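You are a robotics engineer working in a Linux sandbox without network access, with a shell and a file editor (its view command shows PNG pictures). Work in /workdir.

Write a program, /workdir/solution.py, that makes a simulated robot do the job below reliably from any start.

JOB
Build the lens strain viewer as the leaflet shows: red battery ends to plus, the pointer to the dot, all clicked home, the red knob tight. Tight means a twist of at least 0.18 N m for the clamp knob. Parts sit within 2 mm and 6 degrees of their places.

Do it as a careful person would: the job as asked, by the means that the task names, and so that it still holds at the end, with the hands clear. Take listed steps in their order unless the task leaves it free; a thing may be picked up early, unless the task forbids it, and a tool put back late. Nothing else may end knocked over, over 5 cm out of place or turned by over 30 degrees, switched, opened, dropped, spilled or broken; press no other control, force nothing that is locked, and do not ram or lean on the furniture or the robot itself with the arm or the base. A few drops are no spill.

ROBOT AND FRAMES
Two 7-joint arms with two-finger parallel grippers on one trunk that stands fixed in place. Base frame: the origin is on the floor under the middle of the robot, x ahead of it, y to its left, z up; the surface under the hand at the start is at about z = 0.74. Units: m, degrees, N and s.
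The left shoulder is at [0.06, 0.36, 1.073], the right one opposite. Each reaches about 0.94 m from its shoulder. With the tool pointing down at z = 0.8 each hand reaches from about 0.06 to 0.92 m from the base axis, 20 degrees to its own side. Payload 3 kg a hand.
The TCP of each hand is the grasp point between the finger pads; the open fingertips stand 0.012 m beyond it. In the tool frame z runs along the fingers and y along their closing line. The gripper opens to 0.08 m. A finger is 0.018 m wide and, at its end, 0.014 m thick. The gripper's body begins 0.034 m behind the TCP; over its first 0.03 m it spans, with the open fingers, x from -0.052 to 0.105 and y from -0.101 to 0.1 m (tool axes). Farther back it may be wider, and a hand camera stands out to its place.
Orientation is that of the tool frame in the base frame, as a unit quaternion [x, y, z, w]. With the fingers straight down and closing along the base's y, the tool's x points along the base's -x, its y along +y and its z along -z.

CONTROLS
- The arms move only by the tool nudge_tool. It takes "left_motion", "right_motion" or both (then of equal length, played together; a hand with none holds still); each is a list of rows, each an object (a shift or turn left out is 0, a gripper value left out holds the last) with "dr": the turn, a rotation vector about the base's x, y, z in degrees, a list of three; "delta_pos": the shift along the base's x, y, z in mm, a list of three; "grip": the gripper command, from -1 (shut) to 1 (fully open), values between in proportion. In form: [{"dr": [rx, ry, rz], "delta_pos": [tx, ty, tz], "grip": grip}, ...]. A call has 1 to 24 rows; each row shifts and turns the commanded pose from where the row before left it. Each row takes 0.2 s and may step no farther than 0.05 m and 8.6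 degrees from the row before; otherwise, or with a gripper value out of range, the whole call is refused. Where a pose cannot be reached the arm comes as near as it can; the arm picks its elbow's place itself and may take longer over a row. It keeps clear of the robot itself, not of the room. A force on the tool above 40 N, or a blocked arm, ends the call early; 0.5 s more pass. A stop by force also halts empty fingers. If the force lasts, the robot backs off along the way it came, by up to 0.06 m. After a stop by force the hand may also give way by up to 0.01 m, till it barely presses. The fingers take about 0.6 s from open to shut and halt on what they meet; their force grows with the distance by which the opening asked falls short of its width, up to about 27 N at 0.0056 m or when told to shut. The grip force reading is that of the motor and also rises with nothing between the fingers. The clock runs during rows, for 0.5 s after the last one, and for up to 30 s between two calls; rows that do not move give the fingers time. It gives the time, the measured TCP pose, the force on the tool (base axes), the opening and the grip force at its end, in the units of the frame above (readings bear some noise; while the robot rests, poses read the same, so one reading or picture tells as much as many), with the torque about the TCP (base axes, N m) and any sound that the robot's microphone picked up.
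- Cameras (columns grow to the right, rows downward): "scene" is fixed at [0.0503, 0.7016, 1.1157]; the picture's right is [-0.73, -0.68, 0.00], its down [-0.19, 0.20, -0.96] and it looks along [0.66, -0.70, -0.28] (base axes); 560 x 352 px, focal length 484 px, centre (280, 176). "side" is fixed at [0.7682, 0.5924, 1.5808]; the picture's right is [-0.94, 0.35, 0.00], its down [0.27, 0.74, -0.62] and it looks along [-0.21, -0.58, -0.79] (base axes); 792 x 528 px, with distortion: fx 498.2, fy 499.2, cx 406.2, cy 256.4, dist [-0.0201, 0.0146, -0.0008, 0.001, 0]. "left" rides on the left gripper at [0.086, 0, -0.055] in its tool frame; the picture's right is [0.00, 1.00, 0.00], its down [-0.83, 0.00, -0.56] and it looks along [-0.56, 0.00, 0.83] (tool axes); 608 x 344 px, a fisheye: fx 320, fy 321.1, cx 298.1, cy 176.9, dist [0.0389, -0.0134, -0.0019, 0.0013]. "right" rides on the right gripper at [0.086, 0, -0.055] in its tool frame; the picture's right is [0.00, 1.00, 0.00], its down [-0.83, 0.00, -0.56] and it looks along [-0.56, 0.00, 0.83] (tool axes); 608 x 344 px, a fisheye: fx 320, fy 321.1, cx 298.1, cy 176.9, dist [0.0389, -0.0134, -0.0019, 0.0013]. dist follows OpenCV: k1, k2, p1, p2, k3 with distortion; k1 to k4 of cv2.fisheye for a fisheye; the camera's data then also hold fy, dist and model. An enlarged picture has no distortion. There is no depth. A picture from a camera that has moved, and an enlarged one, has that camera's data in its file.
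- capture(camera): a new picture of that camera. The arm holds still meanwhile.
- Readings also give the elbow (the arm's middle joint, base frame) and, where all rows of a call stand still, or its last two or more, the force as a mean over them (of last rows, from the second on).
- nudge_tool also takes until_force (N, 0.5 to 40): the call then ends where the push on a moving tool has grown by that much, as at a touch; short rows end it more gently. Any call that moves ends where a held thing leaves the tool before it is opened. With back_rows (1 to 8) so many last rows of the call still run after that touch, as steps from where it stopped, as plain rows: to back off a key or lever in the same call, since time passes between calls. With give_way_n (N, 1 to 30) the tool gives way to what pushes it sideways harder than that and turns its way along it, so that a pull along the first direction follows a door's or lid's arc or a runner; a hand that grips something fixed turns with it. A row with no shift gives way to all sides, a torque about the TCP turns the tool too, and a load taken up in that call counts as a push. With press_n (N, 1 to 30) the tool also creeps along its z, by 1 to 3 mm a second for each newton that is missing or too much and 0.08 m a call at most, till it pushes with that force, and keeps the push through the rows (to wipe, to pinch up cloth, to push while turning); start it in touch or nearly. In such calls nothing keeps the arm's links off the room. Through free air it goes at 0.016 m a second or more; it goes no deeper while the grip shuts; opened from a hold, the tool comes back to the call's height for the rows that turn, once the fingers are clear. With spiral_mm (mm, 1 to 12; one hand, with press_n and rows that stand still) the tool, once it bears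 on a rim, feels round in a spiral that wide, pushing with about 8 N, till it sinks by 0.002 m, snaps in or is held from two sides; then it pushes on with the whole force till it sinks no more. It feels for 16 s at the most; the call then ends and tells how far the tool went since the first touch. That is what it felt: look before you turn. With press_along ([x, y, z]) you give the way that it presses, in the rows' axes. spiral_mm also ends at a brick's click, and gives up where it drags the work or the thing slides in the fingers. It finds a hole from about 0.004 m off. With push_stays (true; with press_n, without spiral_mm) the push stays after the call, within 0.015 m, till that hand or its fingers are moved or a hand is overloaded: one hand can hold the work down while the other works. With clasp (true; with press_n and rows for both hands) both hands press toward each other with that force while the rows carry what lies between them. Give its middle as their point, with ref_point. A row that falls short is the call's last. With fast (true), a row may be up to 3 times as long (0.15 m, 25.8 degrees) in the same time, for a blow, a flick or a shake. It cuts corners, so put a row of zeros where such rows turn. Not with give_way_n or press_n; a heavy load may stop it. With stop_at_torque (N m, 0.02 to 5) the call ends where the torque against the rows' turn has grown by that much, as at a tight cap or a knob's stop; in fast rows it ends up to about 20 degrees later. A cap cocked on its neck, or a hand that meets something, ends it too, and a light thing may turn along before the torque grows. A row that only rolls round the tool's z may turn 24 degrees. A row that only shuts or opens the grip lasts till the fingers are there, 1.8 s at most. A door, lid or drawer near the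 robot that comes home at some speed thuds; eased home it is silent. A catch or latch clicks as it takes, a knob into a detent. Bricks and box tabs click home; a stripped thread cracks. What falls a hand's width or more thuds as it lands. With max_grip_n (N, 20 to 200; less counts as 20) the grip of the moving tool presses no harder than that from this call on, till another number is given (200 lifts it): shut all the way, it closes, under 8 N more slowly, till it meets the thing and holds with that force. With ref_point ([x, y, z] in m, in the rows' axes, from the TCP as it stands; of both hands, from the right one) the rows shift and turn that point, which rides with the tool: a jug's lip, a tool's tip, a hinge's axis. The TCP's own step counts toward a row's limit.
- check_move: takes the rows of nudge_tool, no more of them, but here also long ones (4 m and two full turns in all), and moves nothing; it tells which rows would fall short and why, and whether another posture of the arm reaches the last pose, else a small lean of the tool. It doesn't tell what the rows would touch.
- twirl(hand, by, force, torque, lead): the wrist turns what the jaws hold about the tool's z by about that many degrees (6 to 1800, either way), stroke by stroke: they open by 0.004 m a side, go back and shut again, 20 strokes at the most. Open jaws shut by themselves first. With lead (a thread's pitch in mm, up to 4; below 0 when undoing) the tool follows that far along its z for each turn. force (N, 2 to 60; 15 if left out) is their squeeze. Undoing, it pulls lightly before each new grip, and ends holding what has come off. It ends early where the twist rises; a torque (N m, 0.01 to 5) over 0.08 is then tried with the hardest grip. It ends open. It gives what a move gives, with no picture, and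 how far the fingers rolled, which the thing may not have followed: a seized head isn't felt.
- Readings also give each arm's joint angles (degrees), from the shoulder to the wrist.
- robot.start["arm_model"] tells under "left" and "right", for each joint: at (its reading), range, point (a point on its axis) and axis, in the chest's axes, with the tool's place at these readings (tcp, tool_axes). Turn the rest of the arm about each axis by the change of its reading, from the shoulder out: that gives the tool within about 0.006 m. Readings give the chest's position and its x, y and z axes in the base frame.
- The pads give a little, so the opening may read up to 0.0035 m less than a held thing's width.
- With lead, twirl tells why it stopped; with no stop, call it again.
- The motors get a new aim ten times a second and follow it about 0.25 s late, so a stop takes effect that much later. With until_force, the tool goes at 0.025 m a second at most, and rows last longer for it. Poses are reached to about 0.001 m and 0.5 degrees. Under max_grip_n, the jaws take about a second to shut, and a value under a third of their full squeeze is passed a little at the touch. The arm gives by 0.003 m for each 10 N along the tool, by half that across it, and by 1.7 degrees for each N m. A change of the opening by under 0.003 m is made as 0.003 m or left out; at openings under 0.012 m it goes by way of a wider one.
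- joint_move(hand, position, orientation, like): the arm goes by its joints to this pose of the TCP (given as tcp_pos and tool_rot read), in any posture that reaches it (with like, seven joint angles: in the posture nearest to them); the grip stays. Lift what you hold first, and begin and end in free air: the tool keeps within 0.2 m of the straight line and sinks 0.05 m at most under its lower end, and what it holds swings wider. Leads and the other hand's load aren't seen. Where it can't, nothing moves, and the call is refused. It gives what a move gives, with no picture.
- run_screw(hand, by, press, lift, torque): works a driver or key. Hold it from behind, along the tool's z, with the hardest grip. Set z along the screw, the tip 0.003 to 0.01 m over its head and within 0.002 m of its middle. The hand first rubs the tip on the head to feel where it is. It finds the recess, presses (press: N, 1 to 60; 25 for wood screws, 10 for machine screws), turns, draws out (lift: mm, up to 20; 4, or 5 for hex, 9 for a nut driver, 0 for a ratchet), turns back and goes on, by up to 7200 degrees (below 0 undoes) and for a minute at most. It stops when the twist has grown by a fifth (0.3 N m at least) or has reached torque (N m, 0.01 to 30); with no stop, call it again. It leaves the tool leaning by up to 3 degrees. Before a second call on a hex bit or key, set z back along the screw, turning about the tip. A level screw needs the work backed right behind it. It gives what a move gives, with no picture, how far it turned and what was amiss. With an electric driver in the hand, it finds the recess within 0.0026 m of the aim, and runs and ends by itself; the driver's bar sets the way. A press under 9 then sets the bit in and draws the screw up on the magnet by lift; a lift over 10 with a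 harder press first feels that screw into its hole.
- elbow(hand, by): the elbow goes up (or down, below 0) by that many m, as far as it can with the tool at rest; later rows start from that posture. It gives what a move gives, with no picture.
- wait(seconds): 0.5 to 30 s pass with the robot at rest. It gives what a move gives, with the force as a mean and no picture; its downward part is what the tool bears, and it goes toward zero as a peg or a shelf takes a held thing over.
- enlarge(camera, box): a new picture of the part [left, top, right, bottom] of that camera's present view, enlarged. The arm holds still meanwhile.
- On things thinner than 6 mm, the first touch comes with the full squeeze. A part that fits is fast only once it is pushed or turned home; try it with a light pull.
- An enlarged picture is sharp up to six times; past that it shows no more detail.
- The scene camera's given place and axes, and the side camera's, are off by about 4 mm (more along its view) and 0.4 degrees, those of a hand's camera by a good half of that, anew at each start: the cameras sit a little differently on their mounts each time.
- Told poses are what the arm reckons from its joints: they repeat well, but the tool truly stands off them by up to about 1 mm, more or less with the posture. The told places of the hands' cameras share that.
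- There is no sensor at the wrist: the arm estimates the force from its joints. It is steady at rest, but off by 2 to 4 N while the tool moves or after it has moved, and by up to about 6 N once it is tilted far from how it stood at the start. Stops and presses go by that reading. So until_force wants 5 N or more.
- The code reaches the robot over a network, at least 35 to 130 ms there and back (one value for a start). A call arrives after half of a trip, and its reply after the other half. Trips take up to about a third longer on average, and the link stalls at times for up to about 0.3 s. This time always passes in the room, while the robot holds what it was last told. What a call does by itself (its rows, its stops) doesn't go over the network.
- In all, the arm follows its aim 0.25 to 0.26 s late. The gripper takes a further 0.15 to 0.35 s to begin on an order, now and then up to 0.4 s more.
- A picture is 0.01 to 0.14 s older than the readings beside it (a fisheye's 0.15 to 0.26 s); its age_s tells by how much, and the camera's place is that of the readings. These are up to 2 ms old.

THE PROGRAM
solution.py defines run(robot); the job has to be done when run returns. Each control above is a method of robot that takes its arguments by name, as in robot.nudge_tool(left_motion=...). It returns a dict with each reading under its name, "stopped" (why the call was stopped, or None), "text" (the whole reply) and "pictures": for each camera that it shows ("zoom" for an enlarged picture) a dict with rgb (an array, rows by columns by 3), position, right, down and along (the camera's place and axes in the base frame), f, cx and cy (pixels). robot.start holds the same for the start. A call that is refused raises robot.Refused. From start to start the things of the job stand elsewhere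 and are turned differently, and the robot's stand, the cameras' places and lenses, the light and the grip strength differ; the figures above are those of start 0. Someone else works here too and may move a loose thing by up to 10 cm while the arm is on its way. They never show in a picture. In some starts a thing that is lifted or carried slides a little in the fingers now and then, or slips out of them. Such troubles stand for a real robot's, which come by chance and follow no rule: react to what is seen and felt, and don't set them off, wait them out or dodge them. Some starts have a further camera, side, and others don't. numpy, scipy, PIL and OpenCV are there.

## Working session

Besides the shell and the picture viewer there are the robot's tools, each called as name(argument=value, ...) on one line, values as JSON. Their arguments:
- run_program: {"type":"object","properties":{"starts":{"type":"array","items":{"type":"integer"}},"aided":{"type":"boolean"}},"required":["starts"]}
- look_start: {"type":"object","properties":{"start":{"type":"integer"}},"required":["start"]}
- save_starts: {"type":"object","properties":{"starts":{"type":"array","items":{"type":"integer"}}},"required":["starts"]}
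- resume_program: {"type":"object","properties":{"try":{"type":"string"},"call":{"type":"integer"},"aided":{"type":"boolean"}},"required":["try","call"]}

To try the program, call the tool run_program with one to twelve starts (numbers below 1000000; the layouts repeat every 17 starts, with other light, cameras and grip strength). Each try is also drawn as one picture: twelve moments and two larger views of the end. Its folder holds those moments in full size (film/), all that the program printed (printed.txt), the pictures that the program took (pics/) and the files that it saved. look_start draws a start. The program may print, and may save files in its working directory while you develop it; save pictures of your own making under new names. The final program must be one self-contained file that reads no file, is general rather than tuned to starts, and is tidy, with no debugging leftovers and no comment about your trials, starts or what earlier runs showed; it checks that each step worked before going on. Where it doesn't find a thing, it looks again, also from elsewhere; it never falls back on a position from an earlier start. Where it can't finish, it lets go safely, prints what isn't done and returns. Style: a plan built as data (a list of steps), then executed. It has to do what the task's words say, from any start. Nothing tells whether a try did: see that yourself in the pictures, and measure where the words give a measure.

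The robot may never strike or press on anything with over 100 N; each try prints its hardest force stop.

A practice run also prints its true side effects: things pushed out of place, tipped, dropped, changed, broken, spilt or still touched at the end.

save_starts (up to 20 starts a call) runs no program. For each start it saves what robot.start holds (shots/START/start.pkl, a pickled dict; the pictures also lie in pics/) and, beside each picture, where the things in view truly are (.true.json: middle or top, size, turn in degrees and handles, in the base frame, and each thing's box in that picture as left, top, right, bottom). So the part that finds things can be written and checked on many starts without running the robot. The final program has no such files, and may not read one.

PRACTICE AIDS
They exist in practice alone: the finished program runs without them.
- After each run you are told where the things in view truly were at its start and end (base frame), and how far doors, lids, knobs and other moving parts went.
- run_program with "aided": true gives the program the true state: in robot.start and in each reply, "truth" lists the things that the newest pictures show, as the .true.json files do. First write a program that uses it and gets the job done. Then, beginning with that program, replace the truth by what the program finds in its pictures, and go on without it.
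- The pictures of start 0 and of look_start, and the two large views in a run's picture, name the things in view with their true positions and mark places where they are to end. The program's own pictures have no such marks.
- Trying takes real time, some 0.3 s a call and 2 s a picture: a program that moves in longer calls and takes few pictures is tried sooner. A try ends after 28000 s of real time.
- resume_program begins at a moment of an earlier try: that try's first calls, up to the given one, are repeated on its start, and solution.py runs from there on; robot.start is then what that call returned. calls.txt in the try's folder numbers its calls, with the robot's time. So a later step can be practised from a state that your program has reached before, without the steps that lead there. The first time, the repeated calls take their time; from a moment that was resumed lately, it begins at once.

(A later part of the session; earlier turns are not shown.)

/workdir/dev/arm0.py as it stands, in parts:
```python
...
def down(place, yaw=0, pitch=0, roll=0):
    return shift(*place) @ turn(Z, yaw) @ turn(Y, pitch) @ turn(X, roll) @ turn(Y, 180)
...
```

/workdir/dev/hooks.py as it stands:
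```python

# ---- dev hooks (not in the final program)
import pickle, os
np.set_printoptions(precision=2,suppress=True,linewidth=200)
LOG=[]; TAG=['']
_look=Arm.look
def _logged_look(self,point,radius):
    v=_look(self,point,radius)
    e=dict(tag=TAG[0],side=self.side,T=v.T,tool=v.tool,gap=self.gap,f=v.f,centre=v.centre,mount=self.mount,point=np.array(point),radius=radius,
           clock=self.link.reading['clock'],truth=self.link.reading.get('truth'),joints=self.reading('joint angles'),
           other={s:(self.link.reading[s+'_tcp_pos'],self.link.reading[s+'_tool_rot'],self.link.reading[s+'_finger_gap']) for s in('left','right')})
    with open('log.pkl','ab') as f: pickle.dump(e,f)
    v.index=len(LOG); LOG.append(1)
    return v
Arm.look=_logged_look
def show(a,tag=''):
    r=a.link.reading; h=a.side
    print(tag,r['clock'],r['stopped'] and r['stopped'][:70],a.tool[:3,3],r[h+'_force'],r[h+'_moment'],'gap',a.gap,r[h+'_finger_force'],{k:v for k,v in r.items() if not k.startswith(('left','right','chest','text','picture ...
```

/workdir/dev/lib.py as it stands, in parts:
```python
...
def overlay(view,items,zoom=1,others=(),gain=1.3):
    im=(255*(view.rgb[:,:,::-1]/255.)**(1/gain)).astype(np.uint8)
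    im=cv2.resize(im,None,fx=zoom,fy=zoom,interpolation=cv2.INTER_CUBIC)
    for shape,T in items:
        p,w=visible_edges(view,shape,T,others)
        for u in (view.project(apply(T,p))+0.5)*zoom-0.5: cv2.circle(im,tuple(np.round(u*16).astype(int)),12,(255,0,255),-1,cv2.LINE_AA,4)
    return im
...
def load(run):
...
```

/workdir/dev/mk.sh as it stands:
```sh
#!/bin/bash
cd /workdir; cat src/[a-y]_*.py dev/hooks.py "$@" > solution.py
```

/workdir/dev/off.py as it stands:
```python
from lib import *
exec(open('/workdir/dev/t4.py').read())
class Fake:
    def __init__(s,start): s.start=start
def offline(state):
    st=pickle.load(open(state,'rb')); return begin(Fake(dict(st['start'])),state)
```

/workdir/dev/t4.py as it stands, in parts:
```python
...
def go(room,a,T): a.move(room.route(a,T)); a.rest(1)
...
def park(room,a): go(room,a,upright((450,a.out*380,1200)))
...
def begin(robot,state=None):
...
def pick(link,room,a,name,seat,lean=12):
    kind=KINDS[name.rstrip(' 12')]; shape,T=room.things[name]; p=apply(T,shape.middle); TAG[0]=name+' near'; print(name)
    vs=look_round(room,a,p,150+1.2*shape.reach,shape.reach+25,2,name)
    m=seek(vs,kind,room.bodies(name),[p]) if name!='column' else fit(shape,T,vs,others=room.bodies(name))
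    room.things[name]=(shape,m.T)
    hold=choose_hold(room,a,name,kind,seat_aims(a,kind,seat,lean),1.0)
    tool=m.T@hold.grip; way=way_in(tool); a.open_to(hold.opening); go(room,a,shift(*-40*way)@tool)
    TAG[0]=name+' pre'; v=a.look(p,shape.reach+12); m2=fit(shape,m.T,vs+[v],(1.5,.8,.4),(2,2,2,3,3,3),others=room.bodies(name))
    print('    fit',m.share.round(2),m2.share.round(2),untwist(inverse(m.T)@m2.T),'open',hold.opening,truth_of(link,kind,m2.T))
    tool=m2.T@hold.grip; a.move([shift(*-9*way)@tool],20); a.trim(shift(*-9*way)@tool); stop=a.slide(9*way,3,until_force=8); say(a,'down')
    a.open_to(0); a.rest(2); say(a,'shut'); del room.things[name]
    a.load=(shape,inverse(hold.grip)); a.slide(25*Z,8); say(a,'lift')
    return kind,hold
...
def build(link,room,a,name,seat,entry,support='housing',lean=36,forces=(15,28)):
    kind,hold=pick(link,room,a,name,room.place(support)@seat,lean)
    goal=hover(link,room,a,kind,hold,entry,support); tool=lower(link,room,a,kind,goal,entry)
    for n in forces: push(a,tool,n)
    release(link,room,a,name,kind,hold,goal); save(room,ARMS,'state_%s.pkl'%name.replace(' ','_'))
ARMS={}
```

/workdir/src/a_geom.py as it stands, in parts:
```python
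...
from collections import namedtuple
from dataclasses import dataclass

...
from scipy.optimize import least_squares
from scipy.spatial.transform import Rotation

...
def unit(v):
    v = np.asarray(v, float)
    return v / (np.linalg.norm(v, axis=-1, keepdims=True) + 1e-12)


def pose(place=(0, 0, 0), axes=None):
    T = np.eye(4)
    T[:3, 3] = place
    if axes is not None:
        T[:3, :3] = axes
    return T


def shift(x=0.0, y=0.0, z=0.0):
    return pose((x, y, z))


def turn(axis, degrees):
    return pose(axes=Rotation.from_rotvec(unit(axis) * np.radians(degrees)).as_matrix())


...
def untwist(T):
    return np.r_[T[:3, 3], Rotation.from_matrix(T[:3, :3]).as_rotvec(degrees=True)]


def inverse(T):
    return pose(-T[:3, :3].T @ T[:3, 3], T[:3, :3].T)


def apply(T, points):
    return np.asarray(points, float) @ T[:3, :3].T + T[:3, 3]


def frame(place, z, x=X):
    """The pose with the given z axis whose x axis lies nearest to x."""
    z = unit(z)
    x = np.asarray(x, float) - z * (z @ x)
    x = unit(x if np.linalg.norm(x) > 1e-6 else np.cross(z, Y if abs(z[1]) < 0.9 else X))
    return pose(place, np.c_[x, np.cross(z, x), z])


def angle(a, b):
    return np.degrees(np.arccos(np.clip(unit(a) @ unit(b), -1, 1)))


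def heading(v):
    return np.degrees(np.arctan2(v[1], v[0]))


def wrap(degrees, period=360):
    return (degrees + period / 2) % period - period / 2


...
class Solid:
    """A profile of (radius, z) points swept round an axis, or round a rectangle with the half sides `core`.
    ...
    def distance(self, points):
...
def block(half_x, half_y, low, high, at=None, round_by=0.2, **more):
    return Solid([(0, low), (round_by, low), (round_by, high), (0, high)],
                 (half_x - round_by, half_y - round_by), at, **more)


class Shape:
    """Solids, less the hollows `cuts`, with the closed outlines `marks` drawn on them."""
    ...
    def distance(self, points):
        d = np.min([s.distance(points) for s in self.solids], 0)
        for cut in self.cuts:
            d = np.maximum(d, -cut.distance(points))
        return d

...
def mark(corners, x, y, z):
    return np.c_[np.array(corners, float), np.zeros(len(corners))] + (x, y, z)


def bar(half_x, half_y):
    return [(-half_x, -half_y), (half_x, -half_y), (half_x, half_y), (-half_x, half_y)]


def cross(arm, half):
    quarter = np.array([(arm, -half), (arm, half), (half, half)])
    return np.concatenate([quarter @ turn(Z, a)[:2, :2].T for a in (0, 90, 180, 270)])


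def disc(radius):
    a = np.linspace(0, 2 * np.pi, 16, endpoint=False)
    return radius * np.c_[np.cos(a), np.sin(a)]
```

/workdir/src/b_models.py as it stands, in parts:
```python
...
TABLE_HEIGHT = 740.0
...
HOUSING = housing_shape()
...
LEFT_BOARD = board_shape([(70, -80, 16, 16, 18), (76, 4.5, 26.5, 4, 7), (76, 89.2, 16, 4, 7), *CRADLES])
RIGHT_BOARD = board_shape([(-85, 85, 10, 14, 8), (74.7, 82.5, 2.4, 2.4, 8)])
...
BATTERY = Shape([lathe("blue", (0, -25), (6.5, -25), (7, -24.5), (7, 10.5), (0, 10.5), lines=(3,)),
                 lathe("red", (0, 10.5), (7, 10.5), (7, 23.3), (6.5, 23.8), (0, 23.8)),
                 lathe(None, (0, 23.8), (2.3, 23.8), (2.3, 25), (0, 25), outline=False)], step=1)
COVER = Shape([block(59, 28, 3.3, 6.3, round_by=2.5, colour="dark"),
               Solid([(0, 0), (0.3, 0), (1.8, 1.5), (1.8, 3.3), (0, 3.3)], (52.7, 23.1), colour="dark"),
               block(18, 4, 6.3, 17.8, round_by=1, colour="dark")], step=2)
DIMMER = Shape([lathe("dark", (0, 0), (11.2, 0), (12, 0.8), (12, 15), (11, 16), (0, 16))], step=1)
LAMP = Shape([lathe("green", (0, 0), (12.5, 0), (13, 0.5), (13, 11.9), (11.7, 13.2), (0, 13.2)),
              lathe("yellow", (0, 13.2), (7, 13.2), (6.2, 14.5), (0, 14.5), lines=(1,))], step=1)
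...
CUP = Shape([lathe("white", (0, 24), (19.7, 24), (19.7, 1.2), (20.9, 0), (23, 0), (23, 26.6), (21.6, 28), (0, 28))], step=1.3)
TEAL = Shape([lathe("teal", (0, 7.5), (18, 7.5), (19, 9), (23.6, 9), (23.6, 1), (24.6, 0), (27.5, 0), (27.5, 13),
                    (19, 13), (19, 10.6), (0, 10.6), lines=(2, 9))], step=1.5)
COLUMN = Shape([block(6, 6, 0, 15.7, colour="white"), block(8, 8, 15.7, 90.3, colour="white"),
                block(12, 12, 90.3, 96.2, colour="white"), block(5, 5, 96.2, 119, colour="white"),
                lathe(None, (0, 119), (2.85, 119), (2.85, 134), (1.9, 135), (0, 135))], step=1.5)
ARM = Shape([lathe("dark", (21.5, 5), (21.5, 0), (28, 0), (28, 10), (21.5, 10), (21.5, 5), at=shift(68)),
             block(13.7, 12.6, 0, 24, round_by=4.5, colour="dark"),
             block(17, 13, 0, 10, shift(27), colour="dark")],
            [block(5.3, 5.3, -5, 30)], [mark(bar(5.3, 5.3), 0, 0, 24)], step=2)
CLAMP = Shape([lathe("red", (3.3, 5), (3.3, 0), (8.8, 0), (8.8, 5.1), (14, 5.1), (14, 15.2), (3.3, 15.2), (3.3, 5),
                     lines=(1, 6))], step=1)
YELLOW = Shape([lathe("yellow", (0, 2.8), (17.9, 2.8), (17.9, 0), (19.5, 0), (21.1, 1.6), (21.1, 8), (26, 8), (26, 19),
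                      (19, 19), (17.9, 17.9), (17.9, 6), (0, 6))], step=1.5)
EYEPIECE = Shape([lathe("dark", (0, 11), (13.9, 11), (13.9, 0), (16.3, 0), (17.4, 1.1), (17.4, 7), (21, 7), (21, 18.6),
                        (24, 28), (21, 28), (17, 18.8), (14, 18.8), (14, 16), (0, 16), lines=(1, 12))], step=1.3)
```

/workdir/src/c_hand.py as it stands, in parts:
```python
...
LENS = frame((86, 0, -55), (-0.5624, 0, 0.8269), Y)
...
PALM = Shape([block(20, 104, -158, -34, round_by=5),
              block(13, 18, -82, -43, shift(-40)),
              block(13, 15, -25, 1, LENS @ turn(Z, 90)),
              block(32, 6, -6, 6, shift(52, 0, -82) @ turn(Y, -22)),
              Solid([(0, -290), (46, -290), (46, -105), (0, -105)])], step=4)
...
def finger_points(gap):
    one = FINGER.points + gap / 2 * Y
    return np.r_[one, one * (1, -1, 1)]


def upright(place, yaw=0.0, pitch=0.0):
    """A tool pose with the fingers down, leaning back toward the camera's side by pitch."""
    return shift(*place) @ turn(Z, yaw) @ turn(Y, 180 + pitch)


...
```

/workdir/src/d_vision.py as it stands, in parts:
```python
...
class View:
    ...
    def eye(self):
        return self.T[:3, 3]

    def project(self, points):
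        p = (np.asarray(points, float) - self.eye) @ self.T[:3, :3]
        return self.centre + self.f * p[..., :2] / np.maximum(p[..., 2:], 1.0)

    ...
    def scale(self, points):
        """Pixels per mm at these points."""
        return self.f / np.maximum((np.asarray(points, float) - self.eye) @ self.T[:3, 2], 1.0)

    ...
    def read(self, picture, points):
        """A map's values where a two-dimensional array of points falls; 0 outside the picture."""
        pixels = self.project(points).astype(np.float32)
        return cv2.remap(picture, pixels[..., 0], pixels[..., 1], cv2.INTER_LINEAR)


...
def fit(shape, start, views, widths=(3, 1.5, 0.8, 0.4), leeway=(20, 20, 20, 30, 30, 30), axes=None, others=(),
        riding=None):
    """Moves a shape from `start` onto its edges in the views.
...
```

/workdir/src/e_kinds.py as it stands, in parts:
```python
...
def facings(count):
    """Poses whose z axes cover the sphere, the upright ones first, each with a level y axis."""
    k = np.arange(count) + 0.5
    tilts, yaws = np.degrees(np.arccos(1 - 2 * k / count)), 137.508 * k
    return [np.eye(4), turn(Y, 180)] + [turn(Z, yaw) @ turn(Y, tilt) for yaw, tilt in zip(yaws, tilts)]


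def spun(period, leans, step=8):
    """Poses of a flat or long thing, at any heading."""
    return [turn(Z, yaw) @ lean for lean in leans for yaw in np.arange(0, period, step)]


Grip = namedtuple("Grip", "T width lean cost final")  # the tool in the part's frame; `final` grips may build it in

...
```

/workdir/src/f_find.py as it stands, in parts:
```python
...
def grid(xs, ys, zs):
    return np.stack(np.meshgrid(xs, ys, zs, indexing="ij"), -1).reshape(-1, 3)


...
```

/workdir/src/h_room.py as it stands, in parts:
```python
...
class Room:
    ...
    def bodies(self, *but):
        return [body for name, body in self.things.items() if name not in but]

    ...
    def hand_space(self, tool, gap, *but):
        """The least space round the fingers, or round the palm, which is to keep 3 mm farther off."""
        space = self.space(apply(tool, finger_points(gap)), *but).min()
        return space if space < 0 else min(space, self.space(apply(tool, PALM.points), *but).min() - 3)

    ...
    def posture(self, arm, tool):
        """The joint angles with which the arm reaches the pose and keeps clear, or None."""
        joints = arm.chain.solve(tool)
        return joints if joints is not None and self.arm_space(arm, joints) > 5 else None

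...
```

```bash
cd /workdir; python - <<'E'
s=open('src/e_kinds.py').read()
a=s.index('Grip = namedtuple'); 
s=s[:a]+'''# Fingers that close across a part's z axis, on a point of it that comes to lie `depth` beyond the TCP.
# A grasp with a price under 20 may build the part in; the others serve only to move it.
Grasp = namedtuple("Grasp", "point width depth price")


def grasps(width, depth, prices):
    """Grasps on the axis, at the heights for which prices are given."""
    return [Grasp((0, 0, height), width, depth, price) for height, price in prices.items()]


@dataclass
class Kind:
    name: str
    shape: Shape
    poses: list            # how it may lie, for the search in the pictures
    grasps: list
    spin: float = 15       # the turn about z from one closing line to the next
    period: float = 0      # the turn about z after which it fits its seat again; 0 for any
    rests: tuple = (0, 90)  # the tilts of z at which it can be set down, best first; it is built in at the first
    hollows: tuple = ()    # (x, z, radius) of openings, through which anything may show

    @property
    def round(self):
        return self.spin < 90

    @property
    def colours(self):
        return {solid.colour for solid in self.shape.solids} - {None}


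ANY_WAY = facings(150)
FLAT = [np.eye(4), turn(X, 20), turn(X, -20), turn(Y, 12), turn(Y, -12), turn(X, 180)]
KINDS = {kind.name: kind for kind in (
    Kind("battery", BATTERY, spun(180, [turn(Y, tilt) for tilt in (90, 72, 108, 55, 125)]) + [np.eye(4)],
         grasps(14, 7.5, {0: 0, 4: 8, -4: 8, 10: 20, -10: 20, 17: 28, -17: 28, 23: 40, -23: 40}), rests=(90,)),
    Kind("cover", COVER, spun(180, FLAT, 6),
         [Grasp((x, 0, 13.5), 8, 6, abs(x)) for x in (0, -12, 12)], 180, 180, (0,)),
    Kind("dimmer knob", DIMMER, ANY_WAY, grasps(24, 6, {9: 0, 12: 8, 6: 20}), period=360),
    Kind("lamp", LAMP, ANY_WAY, grasps(26, 6, {8: 0, 10.5: 8, 4.5: 20}), period=180),
    Kind("diffuser cup", CUP, ANY_WAY, grasps(46, 6, {16: 0, 21: 8, 9: 20})),
    Kind("teal ring", TEAL, ANY_WAY, grasps(55, 6, {8: 0, 10.5: 8, 4: 20}), hollows=((0, 13, 20), (0, 0, 21))),
    Kind("column", COLUMN, spun(360, [turn(Y, 88)], 5),
         grasps(10, 6, {107: 0}) + grasps(16, 6, {70: 15}), 90, 90, (90,)),
    Kind("filter arm", ARM, spun(360, FLAT[:3] + FLAT[5:]), grasps(25.2, 6, {17: 0}), 180, 360, (0,),
         ((68, 0, 22), (68, 10, 22))),
    Kind("clamp knob", CLAMP, ANY_WAY, grasps(28, 6, {10: 0, 12.5: 8, 7.5: 20})),
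    Kind("yellow ring", YELLOW, ANY_WAY, grasps(52, 6, {15.5: 0, 17: 8, 11: 20}), hollows=((0, 19, 18), (0, 0, 18))),
    Kind("eyepiece", EYEPIECE, ANY_WAY, grasps(48, 3, {27.5: 0}) + grasps(44, 6, {14: 20}),
         hollows=((0, 19, 15), (0, 0, 14))))}
'''
s=s.replace("# the tilts of z at which it can be set down, best first; it is built in at the first","# the tilts of z at which it can be set down, best first")
open('src/e_kinds.py','w').write(s)
E
cat > src/i_grip.py <<'E'


# ---------------------------------------------------------------- choosing a grip

# The tool in the part's frame, the opening on the part and on the way to it, and where the part is to go.
Hold = namedtuple("Hold", "grip width opening goal price")
LEANS = {lean: turn(Y, 180 + lean) for lean in range(-180, 180, 6)}


def way_in(tool):
    """The direction, as near to straight down as can be, in which the open fingers pass a part."""
    return unit(-Z + tool[:3, 1] * tool[2, 1])


def awkward(arm, tool):
    """A small price for turning the hand away from the middle of its range."""
    return abs(wrap(heading(tool[:3, 1]) - 90 + 45 * arm.out)) / 30


def grips_from_above(arm, kind, T):
    """Gives (price, grasp, lean, grip) for the grips on a part at which the fingers point down."""
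    level = heading(T[2, :2]) if kind.round and np.hypot(*T[2, :2]) > 0.06 else 0
    for spin in (turn(Z, level + a) for a in np.arange(0, 360, kind.spin)):
        for lean, leaning in LEANS.items():
            axes = spin @ leaning
            tool = T @ axes
            if tool[2, 2] > -0.55 or abs(tool[2, 1]) > 0.45:
                continue
            price = 0.2 * angle(tool[:3, 2], -Z) + 40 * abs(tool[2, 1]) + awkward(arm, tool)
            for grasp in kind.grasps:
                for back, more in ((0, 0), (1.5, 7), (3, 18)):
                    grip = pose(grasp.point - (grasp.depth + back) * axes[:3, 2], axes[:3, :3])
                    yield price + grasp.price + more, grasp, lean, grip


def opening_for(room, arm, name, grip, width, margin):
    """The widest handy opening with which the hand can come to a grip, and a price for the lack of space; or None."""
    shape, T = room.things[name]
    tool = T @ grip
    if room.hand_space(tool, width, name) < margin or shape.distance(apply(grip, PALM.points)).min() < 2:
        return None
    way = [shift(*-back * way_in(tool)) @ tool for back in (0, 3, 14, 26, 40)]
    for play, price in ((9, 0), (6, 5), (4, 12), (2.5, 25)):
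        opening = min(80, width + 2 * play)
        if all(room.hand_space(each, opening, name) > margin for each in way) \
                and shape.distance(apply(grip, finger_points(opening))).min() > 1:
            reached = all(room.posture(arm, each) is not None for each in (way[0], way[-1]))
            return (opening, price + 6 * max(0, 3.5 - room.hand_space(way[1], opening, name))) if reached else None
    return None


def choose_hold(room, arm, name, kind, errand, margin):
    """The cheapest hold with which the arm can do an errand with a part, or None."""
    options = [(price + errand.price(grasp, lean), grasp, lean, grip)
               for price, grasp, lean, grip in grips_from_above(arm, kind, room.place(name))]
    best, fitting = Hold(None, None, None, None, np.inf), {}

    def fits(tool, width):
        key = (tool.round(1) + 0.0).tobytes()
        if key not in fitting:
            fitting[key] = room.hand_space(tool, width + 5, name) > min(margin, errand.margin) \
                and all(room.posture(arm, shift(z=up) @ tool) is not None for up in (0, 60))
        return fitting[key]

    for price, grasp, lean, grip in sorted(options, key=lambda option: option[0]):
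        if price >= best.price:
            break
        found = opening_for(room, arm, name, grip, grasp.width, margin)
        for more, goal in sorted(errand.goals(arm, lean, grip), key=lambda g: g[0]) if found else ():
            if price + found[1] + more < best.price and fits(goal @ grip, grasp.width):
                best = Hold(grip, grasp.width, found[0], goal, price + found[1] + more)
    return best if best.price < np.inf else None


class Building:
    """The errand of taking a part to its seat, with the tool leaning by so much at most."""
    margin = 0.3

    def __init__(self, kind, seat, lean):
        self.kind, self.seat, self.lean = kind, seat, lean

    def price(self, grasp, lean):
        tilt = angle(self.seat[:3, 2], Z)
        lean = min(abs(wrap(lean - tilt)), abs(wrap(lean + tilt)))
        return 0.8 * lean if grasp.price < 20 and lean < self.lean + 1 else np.inf

    def goals(self, arm, lean, grip):
        seat = self.seat if self.kind.period else self.seat @ turn(Z, -heading(grip[:3, 1]))
        poses = [seat @ turn(Z, a) for a in np.arange(0, 360, self.kind.period or 15)]
        return [(awkward(arm, T @ grip), T) for T in poses if abs((T @ grip)[2, 1]) < 0.02 and (T @ grip)[2, 2] < -0.5]


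class Moving:
    """The errand of setting a part down on a free spot, so that it can be taken better from there."""
    margin = 1.0

    def __init__(self, kind, spots):
        self.kind, self.spots = kind, spots

    def pitches(self, lean):
        """Gives (price, pitch) for the tool at which the part comes down on, or nearly on, a side that it rests on."""
        return [(70 * rank + 2 * abs(off), pitch) for rank, tilt in enumerate(self.kind.rests) for off in range(-18, 19, 6)
                for pitch in {wrap(lean + tilt + off), wrap(lean - tilt + off)} if -55 < pitch < 43]

    def price(self, grasp, lean):
        return min(self.pitches(lean), default=[np.inf])[0]

    def goals(self, arm, lean, grip):
        for price, pitch in self.pitches(lean):
            for yaw in range(0, 360, 45):
                T = upright((0, 0, 0), yaw, pitch) @ inverse(grip)
                low = np.r_[apply(T, self.kind.shape.middle)[:2], apply(T, self.kind.shape.points)[:, 2].min()]
                for rank, spot in enumerate(self.spots):
                    yield price - self.price(None, lean) + 3 * rank + awkward(arm, T @ grip), shift(*spot - low) @ T


def free_spots(room, arm, name):
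    """Flat spots near a part, with as much space round them as there is."""
    shape, T = room.things[name]
    spots = grid(*(np.arange(a, b, 20.0) for a, b in zip(room.area.min(0), room.area.max(0))), [TABLE_HEIGHT])
    reach = np.linalg.norm(spots[:, :2] - arm.chain.points[0, :2], axis=1)
    spots = spots[(reach > 400) & (reach < 680)]
    space = np.array([cv2.pointPolygonTest(room.area, (float(x), float(y)), True) - 20 for x, y, _ in spots])
    for board, place in (body for body in room.bodies() if body[0] in (LEFT_BOARD, RIGHT_BOARD)):
        inside = 125 - np.abs(apply(inverse(place), spots)[:, :2]).max(1)
        spots[inside > 0, 2] = place[2, 3]
        space = np.minimum(space, np.abs(inside) + 15)
    for other, place in room.bodies(name):
        points = apply(place, other.points)
        points = points[points[:, 2] > TABLE_HEIGHT + 13, :2]
        space = np.minimum(space, KDTree(points).query(spots[:, :2])[0]) if len(points) else space
    worth = np.minimum(space - shape.reach, 60) - 0.08 * np.linalg.norm(spots - T[:3, 3], axis=1)
    chosen = []
    for k in np.argsort(-worth):
        if space[k] > shape.reach + 10 and len(chosen) < 3 and all(np.linalg.norm(spots[k] - c) > 70 for c in chosen):
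            chosen.append(spots[k])
    return chosen
E
sed -i 's/^from scipy.spatial.transform import Rotation/from scipy.spatial import KDTree\nfrom scipy.spatial.transform import Rotation/' src/a_geom.py
sed -i 's/seat_aims(a,kind,seat,lean)/Building(kind,seat,lean)/' dev/t4.py
cd dev; cat > pl.py <<'E'
from off import *
import time
def seats(H): return [(n,H@S) for n,S in(('battery 1',frame((-37,-28.5,-12.5),-Y)),('battery 2',frame((-37,28.5,-12.5),-Y)),('cover',shift(-37,0,-3.3)@turn(Z,90)),('dimmer knob',shift(31,-66,1)@turn(Z,180)),('lamp',shift(31,0,7.7)),('diffuser cup',shift(31)),('teal ring',shift(31,0,19)),('column',shift(31,68,-15.7)),('filter arm',shift(31,68,80.5)@turn(Z,-90)),('clamp knob',shift(31,68,104.5)),('yellow ring',shift(31,0,82.5)),('eyepiece',shift(31,0,94.5)))]
def desc(room,name,h):
    t1=room.place(name)@h.grip; t2=h.goal@h.grip
    return 'p%.0f o%d t%.0f>%.0f'%(h.price,h.opening-h.width,angle(t1[:3,2],-Z),angle(t2[:3,2],-Z))
def plan_all(room,arms,verbose=True):
    out=[]
    for name,seat in seats(room.place('housing')):
        if name not in room.things: out.append(name+' ?'); continue
        k=KINDS[name.rstrip(' 12')]; t=time.time(); o=[]
        for n in range(4):
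            order=sorted(arms.values(),key=lambda a:-a.out*(room.place(name)[1,3]-seat[1,3])); h=None
            for margin in (1,-1):
              for a in order:
                h=choose_hold(room,a,name,k,Building(k,seat,24),margin); direct=True
                if h is None: h=choose_hold(room,a,name,k,Moving(k,free_spots(room,a,name)),margin); direct=False
                if h: break
              if h: break
            if h is None: o.append('**NONE'); break
            o.append(('' if a is order[0] else '**other ')+('**tight ' if margin<0 else '')+('' if direct else 'move ')+desc(room,name,h))
            if direct: break
            tilt=angle(h.goal[:3,2],Z); want=min((0,90,180),key=lambda x:abs(x-tilt)); G=h.goal; c=apply(G,k.shape.middle); low=apply(G,k.shape.points)[:,2].min()
            if abs(tilt-want)>.5: G=shift(*c)@turn(np.cross(Z,G[:3,2]),want-tilt)@shift(*-c)@G
            room.things[name]=(k.shape,shift(z=low-apply(G,k.shape.points)[:,2].min())@G)
        if verbose or len(o)>1 or '**' in o[0] or h.price>45: out.append('%s: %s (%.0fs)'%(name[:4]+name[-1],', '.join(o),time.time()-t))
        room.things[name]=(k.shape,seat)
    return ' | '.join(out)
if __name__=='__main__':
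    for f in sys.argv[1:]:
        link,room,arms=offline(glob.glob('/workdir/runs/%s*/state.pkl'%f)[0]); print(f,plan_all(room,arms),flush=True)
E
python pl.py 015 013
```

```text
015 batt1: p2 o18 t1>0 (0s) | batt2: p29 o18 t5>6 (1s) | cover: p5 o18 t1>0 (0s) | dimmb: p35 o18 t25>18 (0s) | lampp: p4 o18 t4>0 (0s) | diffp: p9 o18 t31>0 (0s) | tealg: p10 o18 t18>6 (0s) | colun: p3 o18 t0>0 (0s) | filtm: p3 o18 t1>0 (0s) | clamb: p1 o18 t3>0 (0s) | yellg: p7 o18 t27>0 (0s) | eyepe: p1 o18 t1>0 (0s)
013 batt1: p38 o18 t10>12 (1s) | batt2: **NONE (28s) | cover: p39 o18 t19>18 (7s) | dimmb: p4 o18 t2>0 (0s) | lampp: p6 o18 t8>0 (0s) | diffp: p1 o18 t1>0 (0s) | tealg: p3 o18 t4>0 (0s) | colun: p3 o18 t0>0 (0s) | filtm: p4 o18 t0>0 (0s) | clamb: p5 o18 t8>0 (0s) | yellg: p3 o18 t8>0 (0s) | eyepe: p18 o18 t12>18 (0s)
```

```bash
cd /workdir; python - <<'E'
s=open('src/e_kinds.py').read()
s=s.replace('''# Fingers that close across a part's z axis, on a point of it that comes to lie `depth` beyond the TCP.
# A grasp with a price under 20 may build the part in; the others serve only to move it.
Grasp = namedtuple("Grasp", "point width depth price")''','''# The fingers close across a part's z axis, or `endwise` along it, on a point that lies `depth` beyond the TCP.
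# A grasp with a price under 20 may build the part in; the others serve only to move it.
Grasp = namedtuple("Grasp", "point width depth price endwise", defaults=[False])''')
s=s.replace("17: 28, -17: 28, 23: 40, -23: 40}), rests=(90,)),","17: 28, -17: 28})\n         + [Grasp((0, y, 0), 50, 7.5, 35 + abs(y), True) for y in (0, -3, 3, -6, 6)], rests=(90,)),")
open('src/e_kinds.py','w').write(s)
s=open('src/i_grip.py').read()
a=s.index('    level = heading(T[2'); b=s.index('def opening_for')
s=s[:a]+'''    level = turn(Z, heading(T[2, :2]) if kind.round and np.hypot(*T[2, :2]) > 0.06 else 0)
    lines = [(turn(Z, a), False) for a in np.arange(0, 360, kind.spin)] + [(turn(X, a), True) for a in (-90, 90)]
    for (line, endwise), (lean, leaning) in product(lines, LEANS.items()):
        axes = level @ line @ leaning
        tool = T @ axes
        if tool[2, 2] < -0.55 and abs(tool[2, 1]) < 0.45:
            price = 0.2 * angle(tool[:3, 2], -Z) + 40 * abs(tool[2, 1]) + awkward(arm, tool)
            for grasp, (back, more) in product(kind.grasps, ((0, 0), (1.5, 7), (3, 18))):
                if grasp.endwise == endwise:
                    grip = pose(apply(level, grasp.point) - (grasp.depth + back) * axes[:3, 2], axes[:3, :3])
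                    yield price + grasp.price + more, grasp, 90 if endwise else lean, grip


'''+s[b:]
open('src/i_grip.py','w').write(s)
E
sed -i 's/^from dataclasses import dataclass/from dataclasses import dataclass\nfrom itertools import product/' src/a_geom.py
cd dev; python pl.py 013 | cut -c1-200; cd ..; cat > dev/r.py <<'E'
def run(robot):
    link,room,arms=begin(robot,'/workdir/runs/015_start15/state_battery_1.pkl'); ARMS.update(arms); L,R=arms['left'],arms['right']
    build(link,room,L,'battery 2',frame((-37,28.5,-12.5),-Y),18,forces=(20,))
    build(link,room,L,'cover',shift(-37,0,-3.3)@turn(Z,90),3.3)
    park(room,L)
    build(link,room,R,'dimmer knob',shift(31,-66,1)@turn(Z,180),9,lean=24)
E
dev/mk.sh dev/t4.py dev/r.py
```

```text
013 batt1: p38 o18 t10>12 (1s) | batt2: **tight move p48 o18 t2>0, p5 o18 t0>0 (18s) | cover: p39 o18 t19>18 (6s) | dimmb: p4 o18 t2>0 (0s) | lampp: p6 o18 t8>0 (0s) | diffp: p1 o18 t1>0 (0s) | tealg:
```

resume_program(try="015_start15", call=94, aided=true)

```text
start 15: the program ran to its end; ended at 347 s after 115 calls; force stops 0; side effects: none; picture: runs/017_start15/film.png
truly, at the start (base frame, m): diffuser cup middle [0.489, -0.202, 0.766], turned 102.0 degrees; teal filter ring middle [0.467, -0.317, 0.756], turned -93.0 degrees; filter arm middle [0.655, 0.381, 0.771], turned -88.0 degrees; yellow filter ring middle [0.71, -0.093, 0.757], turned -88.0 degrees; eyepiece middle [0.669, -0.274, 0.766], turned -44.0 degrees; battery middle [0.704, 0.276, 0.759], turned 171.0 degrees; battery middle [0.493, 0.228, 0.759], turned -28.0 degrees; battery cover middle [0.559, 0.413, 0.761], turned -111.0 degrees; lamp module middle [0.713, -0.196, 0.763], turned 19.0 degrees; square column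 middle [0.654, 0.259, 0.821], turned -88.0 degrees; clamp knob middle [0.634, -0.108, 0.759], turned -72.0 degrees; dimmer knob middle [0.735, -0.285, 0.753], turned 45.0 degrees; left strain viewer parts board middle [0.581, 0.336, 0.755], turned -88.0 degrees; right strain viewer parts board middle [0.599, -0.225, 0.75], turned -90.0 degrees; viewer housing middle [0.629, 0.055, 0.764], turned -90.0 degrees
truly, at the end (base frame, m): diffuser cup middle [0.489, -0.202, 0.766], turned 102.0 degrees; teal filter ring middle [0.467, -0.317, 0.756], turned -93.0 degrees; filter arm middle [0.655, 0.381, 0.771], turned -88.0 degrees; yellow filter ring middle [0.71, -0.093, 0.757], turned -88.0 degrees; eyepiece middle [0.669, -0.274, 0.766], turned -44.0 degrees; battery middle [0.592, 0.084, 0.766], turned -90.0 degrees; battery middle [0.592, 0.027, 0.766], turned -90.0 degrees; battery cover middle [0.592, 0.056, 0.783], turned -90.0 degrees; lamp module middle [0.713, -0.196, 0.763], turned 19.0 degrees; square column middle [0.654, 0.259, 0.821], turned -88.0 degrees; clamp knob middle [0.634, -0.108, 0.759], turned -72.0 degrees; dimmer knob middle [0.661, -0.011, 0.787], turned -90.0 degrees; viewer housing middle [0.629, 0.055, 0.764], turned -90.0 degrees; right strain viewer parts board middle [0.599, -0.225, 0.75], turned -90.0 degrees; strain viewer leaflet middle [0.929, -0.044, 0.873], turned -92.0 degrees; left strain viewer parts board middle [0.581, 0.336, 0.755], turned -88.0 degrees
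.62 -0.    0.   -0.51] 0.93
    above 223.8 [592.8  81.2 794.7] [0.2, 0.6, -0.1] [-0.08, 0.02, 0.03] gap 13.3 
    touch 5.6 226.4 [592.6  80.3 780.4] [-0.3, 0.3, -0.9] [-0.09, -0.01, 0.02] gap 13.3 stopped in row 10 (left hand): force
    press 20: 1.4 228.9 [592.9  80.3 776.2] [-7.4, 6.1, 20.8] [-0.17, 0.1, 0.11] gap 13.3 heard: snap
    open 231.2 [593.2  80.  776.3] [-0.2, 1.0, -1.3] [-0.09, -0.02, 0.06] gap 17.8 
    built [-0.  -0.4 -0.9] tilt 90.0/9 yaw -179.8/-90.0
cover
    fit 0.62 0.47 [-0.14 -0.13  0.01  0.38  0.14 -0.09] open 26 [-0.1 -0.5 -1. ] tilt 0.8/0 yaw 69.1/-111.0
    down 258.8 [558.9 412.3 771.6] [0.8, 1.9, 0.3] [-0.23, 0.04, -0.06] gap 25.9 stopped in row 3 (left hand): force
    shut 260.9 [559.  412.3 771.7] [0.7, 1.4, -0.1] [-0.15, 0.04, -0.04] gap 7.0 
    lift 262.4 [559.3 412.7 796.4] [-0.2, 1.7, -2.3] [-0.25, 0.04, -0.07] gap 7.0 
    inhand [-0.15  0.19  1.01  0.12 -0.27  0.28] 0.77
    support [ 0.48 -0.18 -0.2  -0.   -0.   -0.6 ] 0.75
    above 275.0 [592.   55.  800.9] [1.0, 0.4, -0.1] [-0.12, 0.17, -0.22] gap 7.0 
    touch 0.5 276.3 [592.6  54.7 795.7] [-0.1, 1.6, 3.5] [-0.31, -0.02, -0.1] gap 7.0 
    press 15: 0.3 278.8 [592.7  54.6 795.5] [-3.6, 3.3, 14.4] [-0.29, 0.07, -0.11] gap 7.0 
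    press 28: -0.8 281.4 [592.4  55.  794.4] [-11.4, 8.3, 27.7] [-0.18, 0.13, -0.07] gap 7.0 heard: snap
    open 284.1 [592.3  55.  794.5] [-0.4, 1.0, -0.3] [-0.25, -0.04, -0.07] gap 12.9 
    built [ 0.5 -0.7  0.6] tilt 0.0/0 yaw 89.5/-90.0
dimmer knob
    fit 0.79 0.89 [ 0.04 -0.36  0.01 -0.11  0.1   0.  ] open 42 [0.5 0.3 0.5] tilt 43.7/43 yaw -55.5/45.0
    down 317.7 [ 740.9 -283.6  762.1] [-0.4, 0.4, -0.1] [-0.24, 0.02, 0.1] gap 42.0 
    shut 320.2 [ 740.8 -283.6  761.7] [-0.2, 0.4, -0.3] [-0.25, 0.03, 0.11] gap 23.1 
    lift 321.6 [ 741.5 -283.6  786.8] [0.5, 0.3, -0.8] [-0.23, 0.05, -0.01] gap 23.1 
    inhand [-0.1  -0.11  0.06 -0.03 -0.38  0.02] 0.96
    support [-0.27  0.1  -0.04  0.   -0.   -0.37] 0.98
    above 336.7 [660.7  -9.5 808. ] [-2.0, 0.9, -1.5] [-0.11, -0.13, 0.17] gap 23.1 
    touch 8.8 338.1 [660.9  -9.3 805.7] [0.1, 1.8, -0.7] [-0.21, 0.07, 0.1] gap 23.1 stopped in row 4 (right hand): force
    press 15: 8.8 340.6 [660.5  -9.6 805.7] [-0.5, 3.7, 14.1] [-0.28, 0.01, 0.13] gap 23.1 
    press 28: 8.7 343.2 [660.4  -9.7 805.6] [-3.2, 3.7, 28.5] [-0.33, 0.03, 0.12] gap 23.1 
    open 345.5 [660.4  -9.6 805.6] [-0.2, 1.0, -1.2] [-0.2, -0.11, 0.05] gap 29.0 
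    built [-1.6  0.1  0.2] tilt 0.0/0 yaw 179.7/-90.0
```

```bash
cd /workdir/dev; head -8 ../runs/017_start15/printed.txt; cat > d1.py <<'E'
from off import *
V=load('017'); print([(v.index,v.tag) for v in V])
link,room,arms=offline('/workdir/runs/017_start15/state_dimmer_knob.pkl')
H=room.place('housing')
ims=[overlay(V[i],it) for i,it in((6,[]),(8,[]),(9,[]),(-3,[]),(-2,[(HOUSING,H)]),(-1,[(DIMMER,room.place('dimmer knob'))]))]
ims=[cv2.resize(i,(500,500),interpolation=cv2.INTER_AREA) for i in ims]
cv2.imwrite('/workdir/pics/a.png',np.vstack([np.hstack(ims[:3]),np.hstack(ims[3:])]))
E
python d1.py
```

```text
battery 2
    fit 0.88 0.89 [-0.05 -0.01  0.15  0.35 -0.16 -0.  ] open 32 [0.3 0.5 0.6] tilt 90.2/9 yaw 36.9/171.0
    down 209.9 [701.3 274.6 769.5] [1.7, 1.3, -0.1] [-0.21, 0.2, 0.02] gap 31.8 
    shut 212.0 [701.4 274.7 769.5] [1.9, 1.4, -0.1] [-0.23, 0.2, 0.03] gap 13.3 
    lift 213.3 [701.  275.4 793.7] [0.2, 1.2, -2.3] [-0.26, 0.05, -0.08] gap 13.3 
    inhand [ 0.17  0.1   0.73 -0.    0.05  0.06] 0.9
    support [-0.22 -0.35 -0.62 -0.    0.   -0.51] 0.93
    above 223.8 [592.8  81.2 794.7] [0.2, 0.6, -0.1] [-0.08, 0.02, 0.03] gap 13.3 
[(0, 'battery 2 near'), (1, 'battery 2 near'), (2, 'battery 2 pre'), (3, 'battery hover'), (4, 'battery hover'), (5, 'battery 2 built'), (6, 'cover near'), (7, 'cover near'), (8, 'cover pre'), (9, 'cover hover'), (10, 'cover hover'), (11, 'cover built'), (12, 'dimmer knob near'), (13, 'dimmer knob near'), (14, 'dimmer knob pre'), (15, 'dimmer knob hover'), (16, 'dimmer knob hover'), (17, 'dimmer knob built')]
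```

View /workdir/pics/a.png

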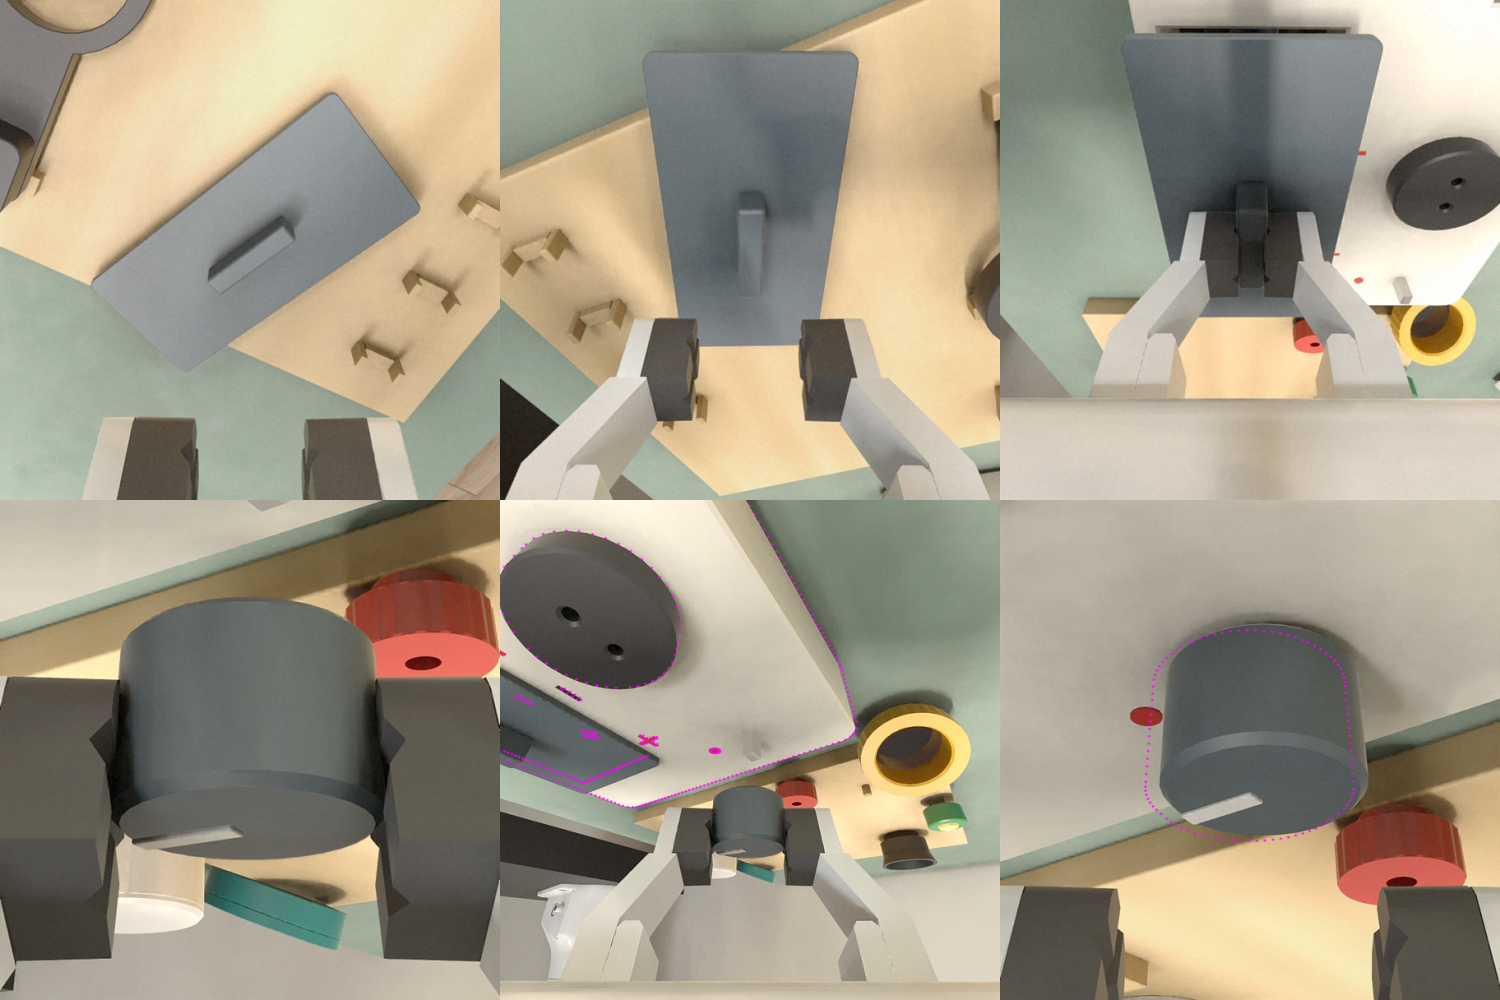

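```bash
cd /workdir/dev; cat > d1.py <<'E'
from off import *
V=load('017'); W=load('015')
link,room,arms=offline('/workdir/runs/017_start15/state_dimmer_knob.pkl')
H=room.place('housing'); ims=[]
for v in [w for w in W if w.tag=='housing']+[V[-2]]:
    if v in W: v.T=v.tool@LENS@arms[v.side].mount
    m=fit(HOUSING,H,[v],(2,1,.5),(2,2,2,.3,.3,1),others=[] if v in W else room.bodies('housing','dimmer knob')); print(v.side,untwist(m.T),m.share)
    p=v.project(apply(m.T,(31,-66,5))); s=v.scale(apply(m.T,(31,-66,5))); r=int(13*s); z=300/(2*r)
    x0,y0=int(p[0])-r,int(p[1])-r
    im=cv2.resize(cv2.copyMakeBorder(v.rgb[:,:,::-1],99,99,99,99,0)[y0+99:y0+99+2*r,x0+99:x0+99+2*r],(300,300),interpolation=cv2.INTER_CUBIC)
    im=cv2.normalize(im,None,0,255,cv2.NORM_MINMAX)
    for q in grid((28.7,33.3),(-69,-63),(0,10)):
        u=(v.project(apply(m.T,q))-(x0,y0)+.5)*z; cv2.circle(im,tuple(u.astype(int)),2,(255,0,255),-1)
    ims.append(im)
m=fit(DIMMER,room.place('dimmer knob'),[V[-1]],(2.5,1.5,.8,.4),(3,3,3,.1,.1,.1)); print(untwist(inverse(H)@m.T),m.share)
ims+=[ims[0]*0]*(10-len(ims))
cv2.imwrite('/workdir/pics/a.png',np.vstack([np.hstack(ims[:5]),np.hstack(ims[5:])]))
E
python d1.py
```

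```text
left [629.5   55.21 778.14  -0.07  -0.07  -0.13] 0.98036647
left [629.38  54.99 778.45  -0.04  -0.02  -0.17] 0.9628205
left [629.52  55.2  777.91   0.02  -0.06  -0.14] 0.9751098
left [629.39  55.   778.02  -0.03   0.01  -0.17] 0.9226361
right [629.01  55.3  778.24   0.01   0.02   0.09] 0.95502645
right [629.08  55.02 778.27   0.01   0.03   0.08] 0.96362484
right [629.02  55.18 778.21   0.02  -0.     0.11] 0.9768116
right [628.81  55.23 778.22  -0.01   0.02   0.08] 0.9877883
right [628.73  55.27 778.28   0.08   0.    -0.29] 0.9800995
[ 32.   -66.54   0.48   0.    -0.   179.63] 0.9662115
```

View /workdir/pics/a.png

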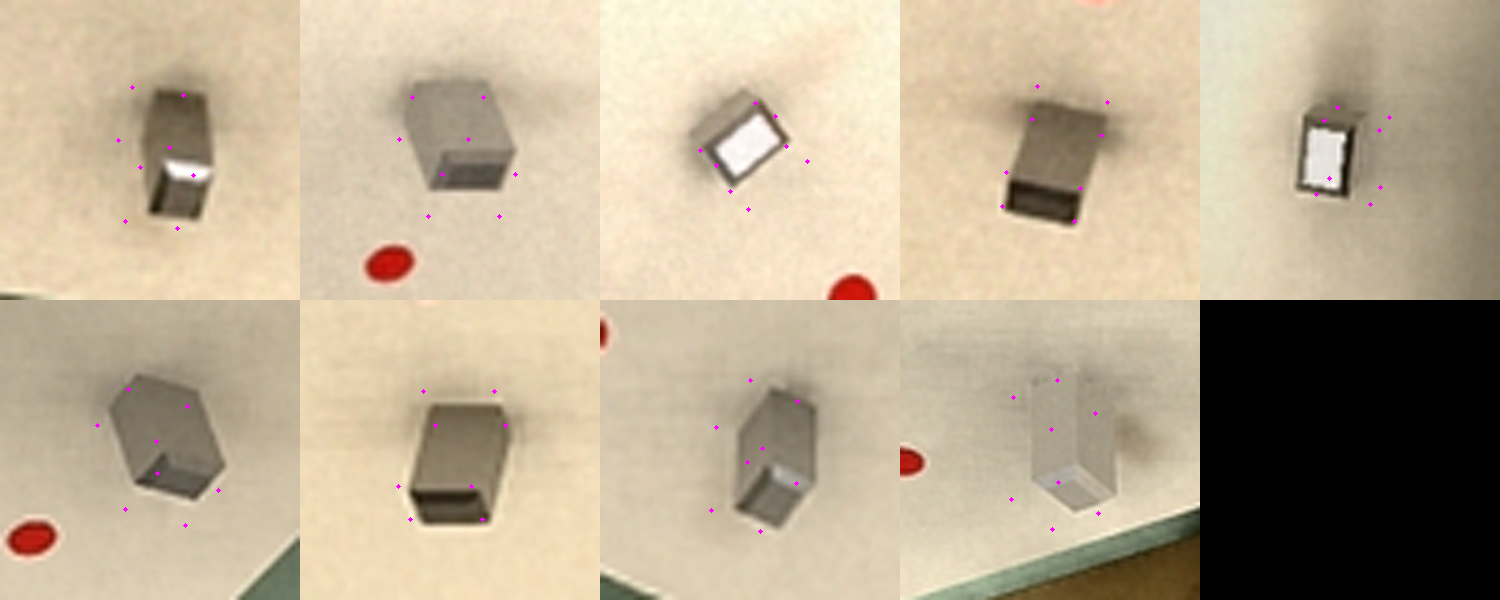

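```bash
cd /workdir/dev; cat > d1.py <<'E'
from off import *
for run in('013','015'):
    W=[w for w in load(run) if w.tag=='housing']; link,room,arms=offline(glob.glob('/workdir/runs/%s*/state.pkl'%run)[0]); H=room.place('housing'); R=[]
    for v in W:
        v.T=v.tool@LENS@arms[v.side].mount; R.append(fit(HOUSING,H,[v],(2,1,.5),(2,2,2,.3,.3,1)).T)
    res=[]
    for a in(1.8,2,2.25):
      for b in(2.8,3):
        for h in(8.5,9,9.5):
            sh=Shape([Solid([(0,0),(.1,0),(.1,h),(0,h)],(a-.1,b-.1))],step=.6)
            m=fit(sh,shift(32.3,-66),W,(1,.6,.4),(2,2,.01,.01,.01,.01),riding=R); res.append((m.share.round(2),a,b,h,m.T[:2,3].round(2)))
    print(run,sorted(res,key=lambda r:-r[0])[:3])
    for nm,sh,T in(('socket',Shape([HOUSING.solids[1]]),np.eye(4)),('colhole',Shape([block(1,1,-30,-29,outline=False)],marks=[mark(bar(6.15,6.15),0,0,0)],step=.6),shift(31,68,-1.3)),
        ('colrim',Shape([block(1,1,-30,-29,outline=False)],marks=[mark(bar(7.5,7.5),0,0,0)],step=.6),shift(31,68,0)),
        ('dot',Shape([block(1,1,-30,-29,outline=False)],marks=[mark(disc(2),0,0,0)],step=.6),shift(14,-66,0)),
        ('pin+',Shape([block(1,1,-30,-29,outline=False)],marks=[mark(disc(1.7),0,0,0)],step=.4),shift(31,6,7)),
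        ('pin-',Shape([block(1,1,-30,-29,outline=False)],marks=[mark(disc(1.7),0,0,0)],step=.4),shift(31,-6,7)),
        ('bay',Shape([block(1,1,-30,-29,outline=False)],marks=[mark(bar(24.9,54.2),0,0,0)]),shift(-37,0,-1.3))):
        m=fit(sh,T,W,(1,.6,.4),(2,2,2,.01,.01,.01),riding=R); print('  ',nm,m.T[:3,3],m.share.round(2),end='')
    print()
E
python d1.py
```

```text
013 [(np.float32(0.91), 2.25, 3, 8.5, array([ 32.93, -65.84])), (np.float32(0.89), 2.25, 3, 9, array([ 32.96, -65.8 ])), (np.float32(0.87), 2.25, 2.8, 9, array([ 32.96, -65.78]))]
   socket [-0.05 -0.01 -0.1 ] 0.96   colhole [30.92 67.87 -1.28] 0.98   colrim [31.01 67.72 -0.44] 0.43   dot [ 14.   -65.88  -0.1 ] 1.0   pin+ [30.96  6.13  6.99] 0.77   pin- [30.97 -5.84  6.97] 0.79   bay [-36.99  -0.01  -1.38] 0.95
015 [(np.float32(0.93), 2.25, 3, 9, array([ 32.96, -65.86])), (np.float32(0.91), 2.25, 3, 8.5, array([ 32.95, -65.91])), (np.float32(0.89), 2, 3, 9, array([ 33.07, -65.9 ]))]
   socket [-0.07  0.02  0.02] 0.98   colhole [30.92 67.9  -1.21] 0.99   colrim [30.93 67.83 -0.4 ] 0.52   dot [ 13.94 -65.89  -0.06] 1.0   pin+ [30.91  6.06  6.93] 0.88   pin- [30.92 -5.91  6.95] 0.79   bay [-36.99  -0.01  -1.28] 0.96
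```

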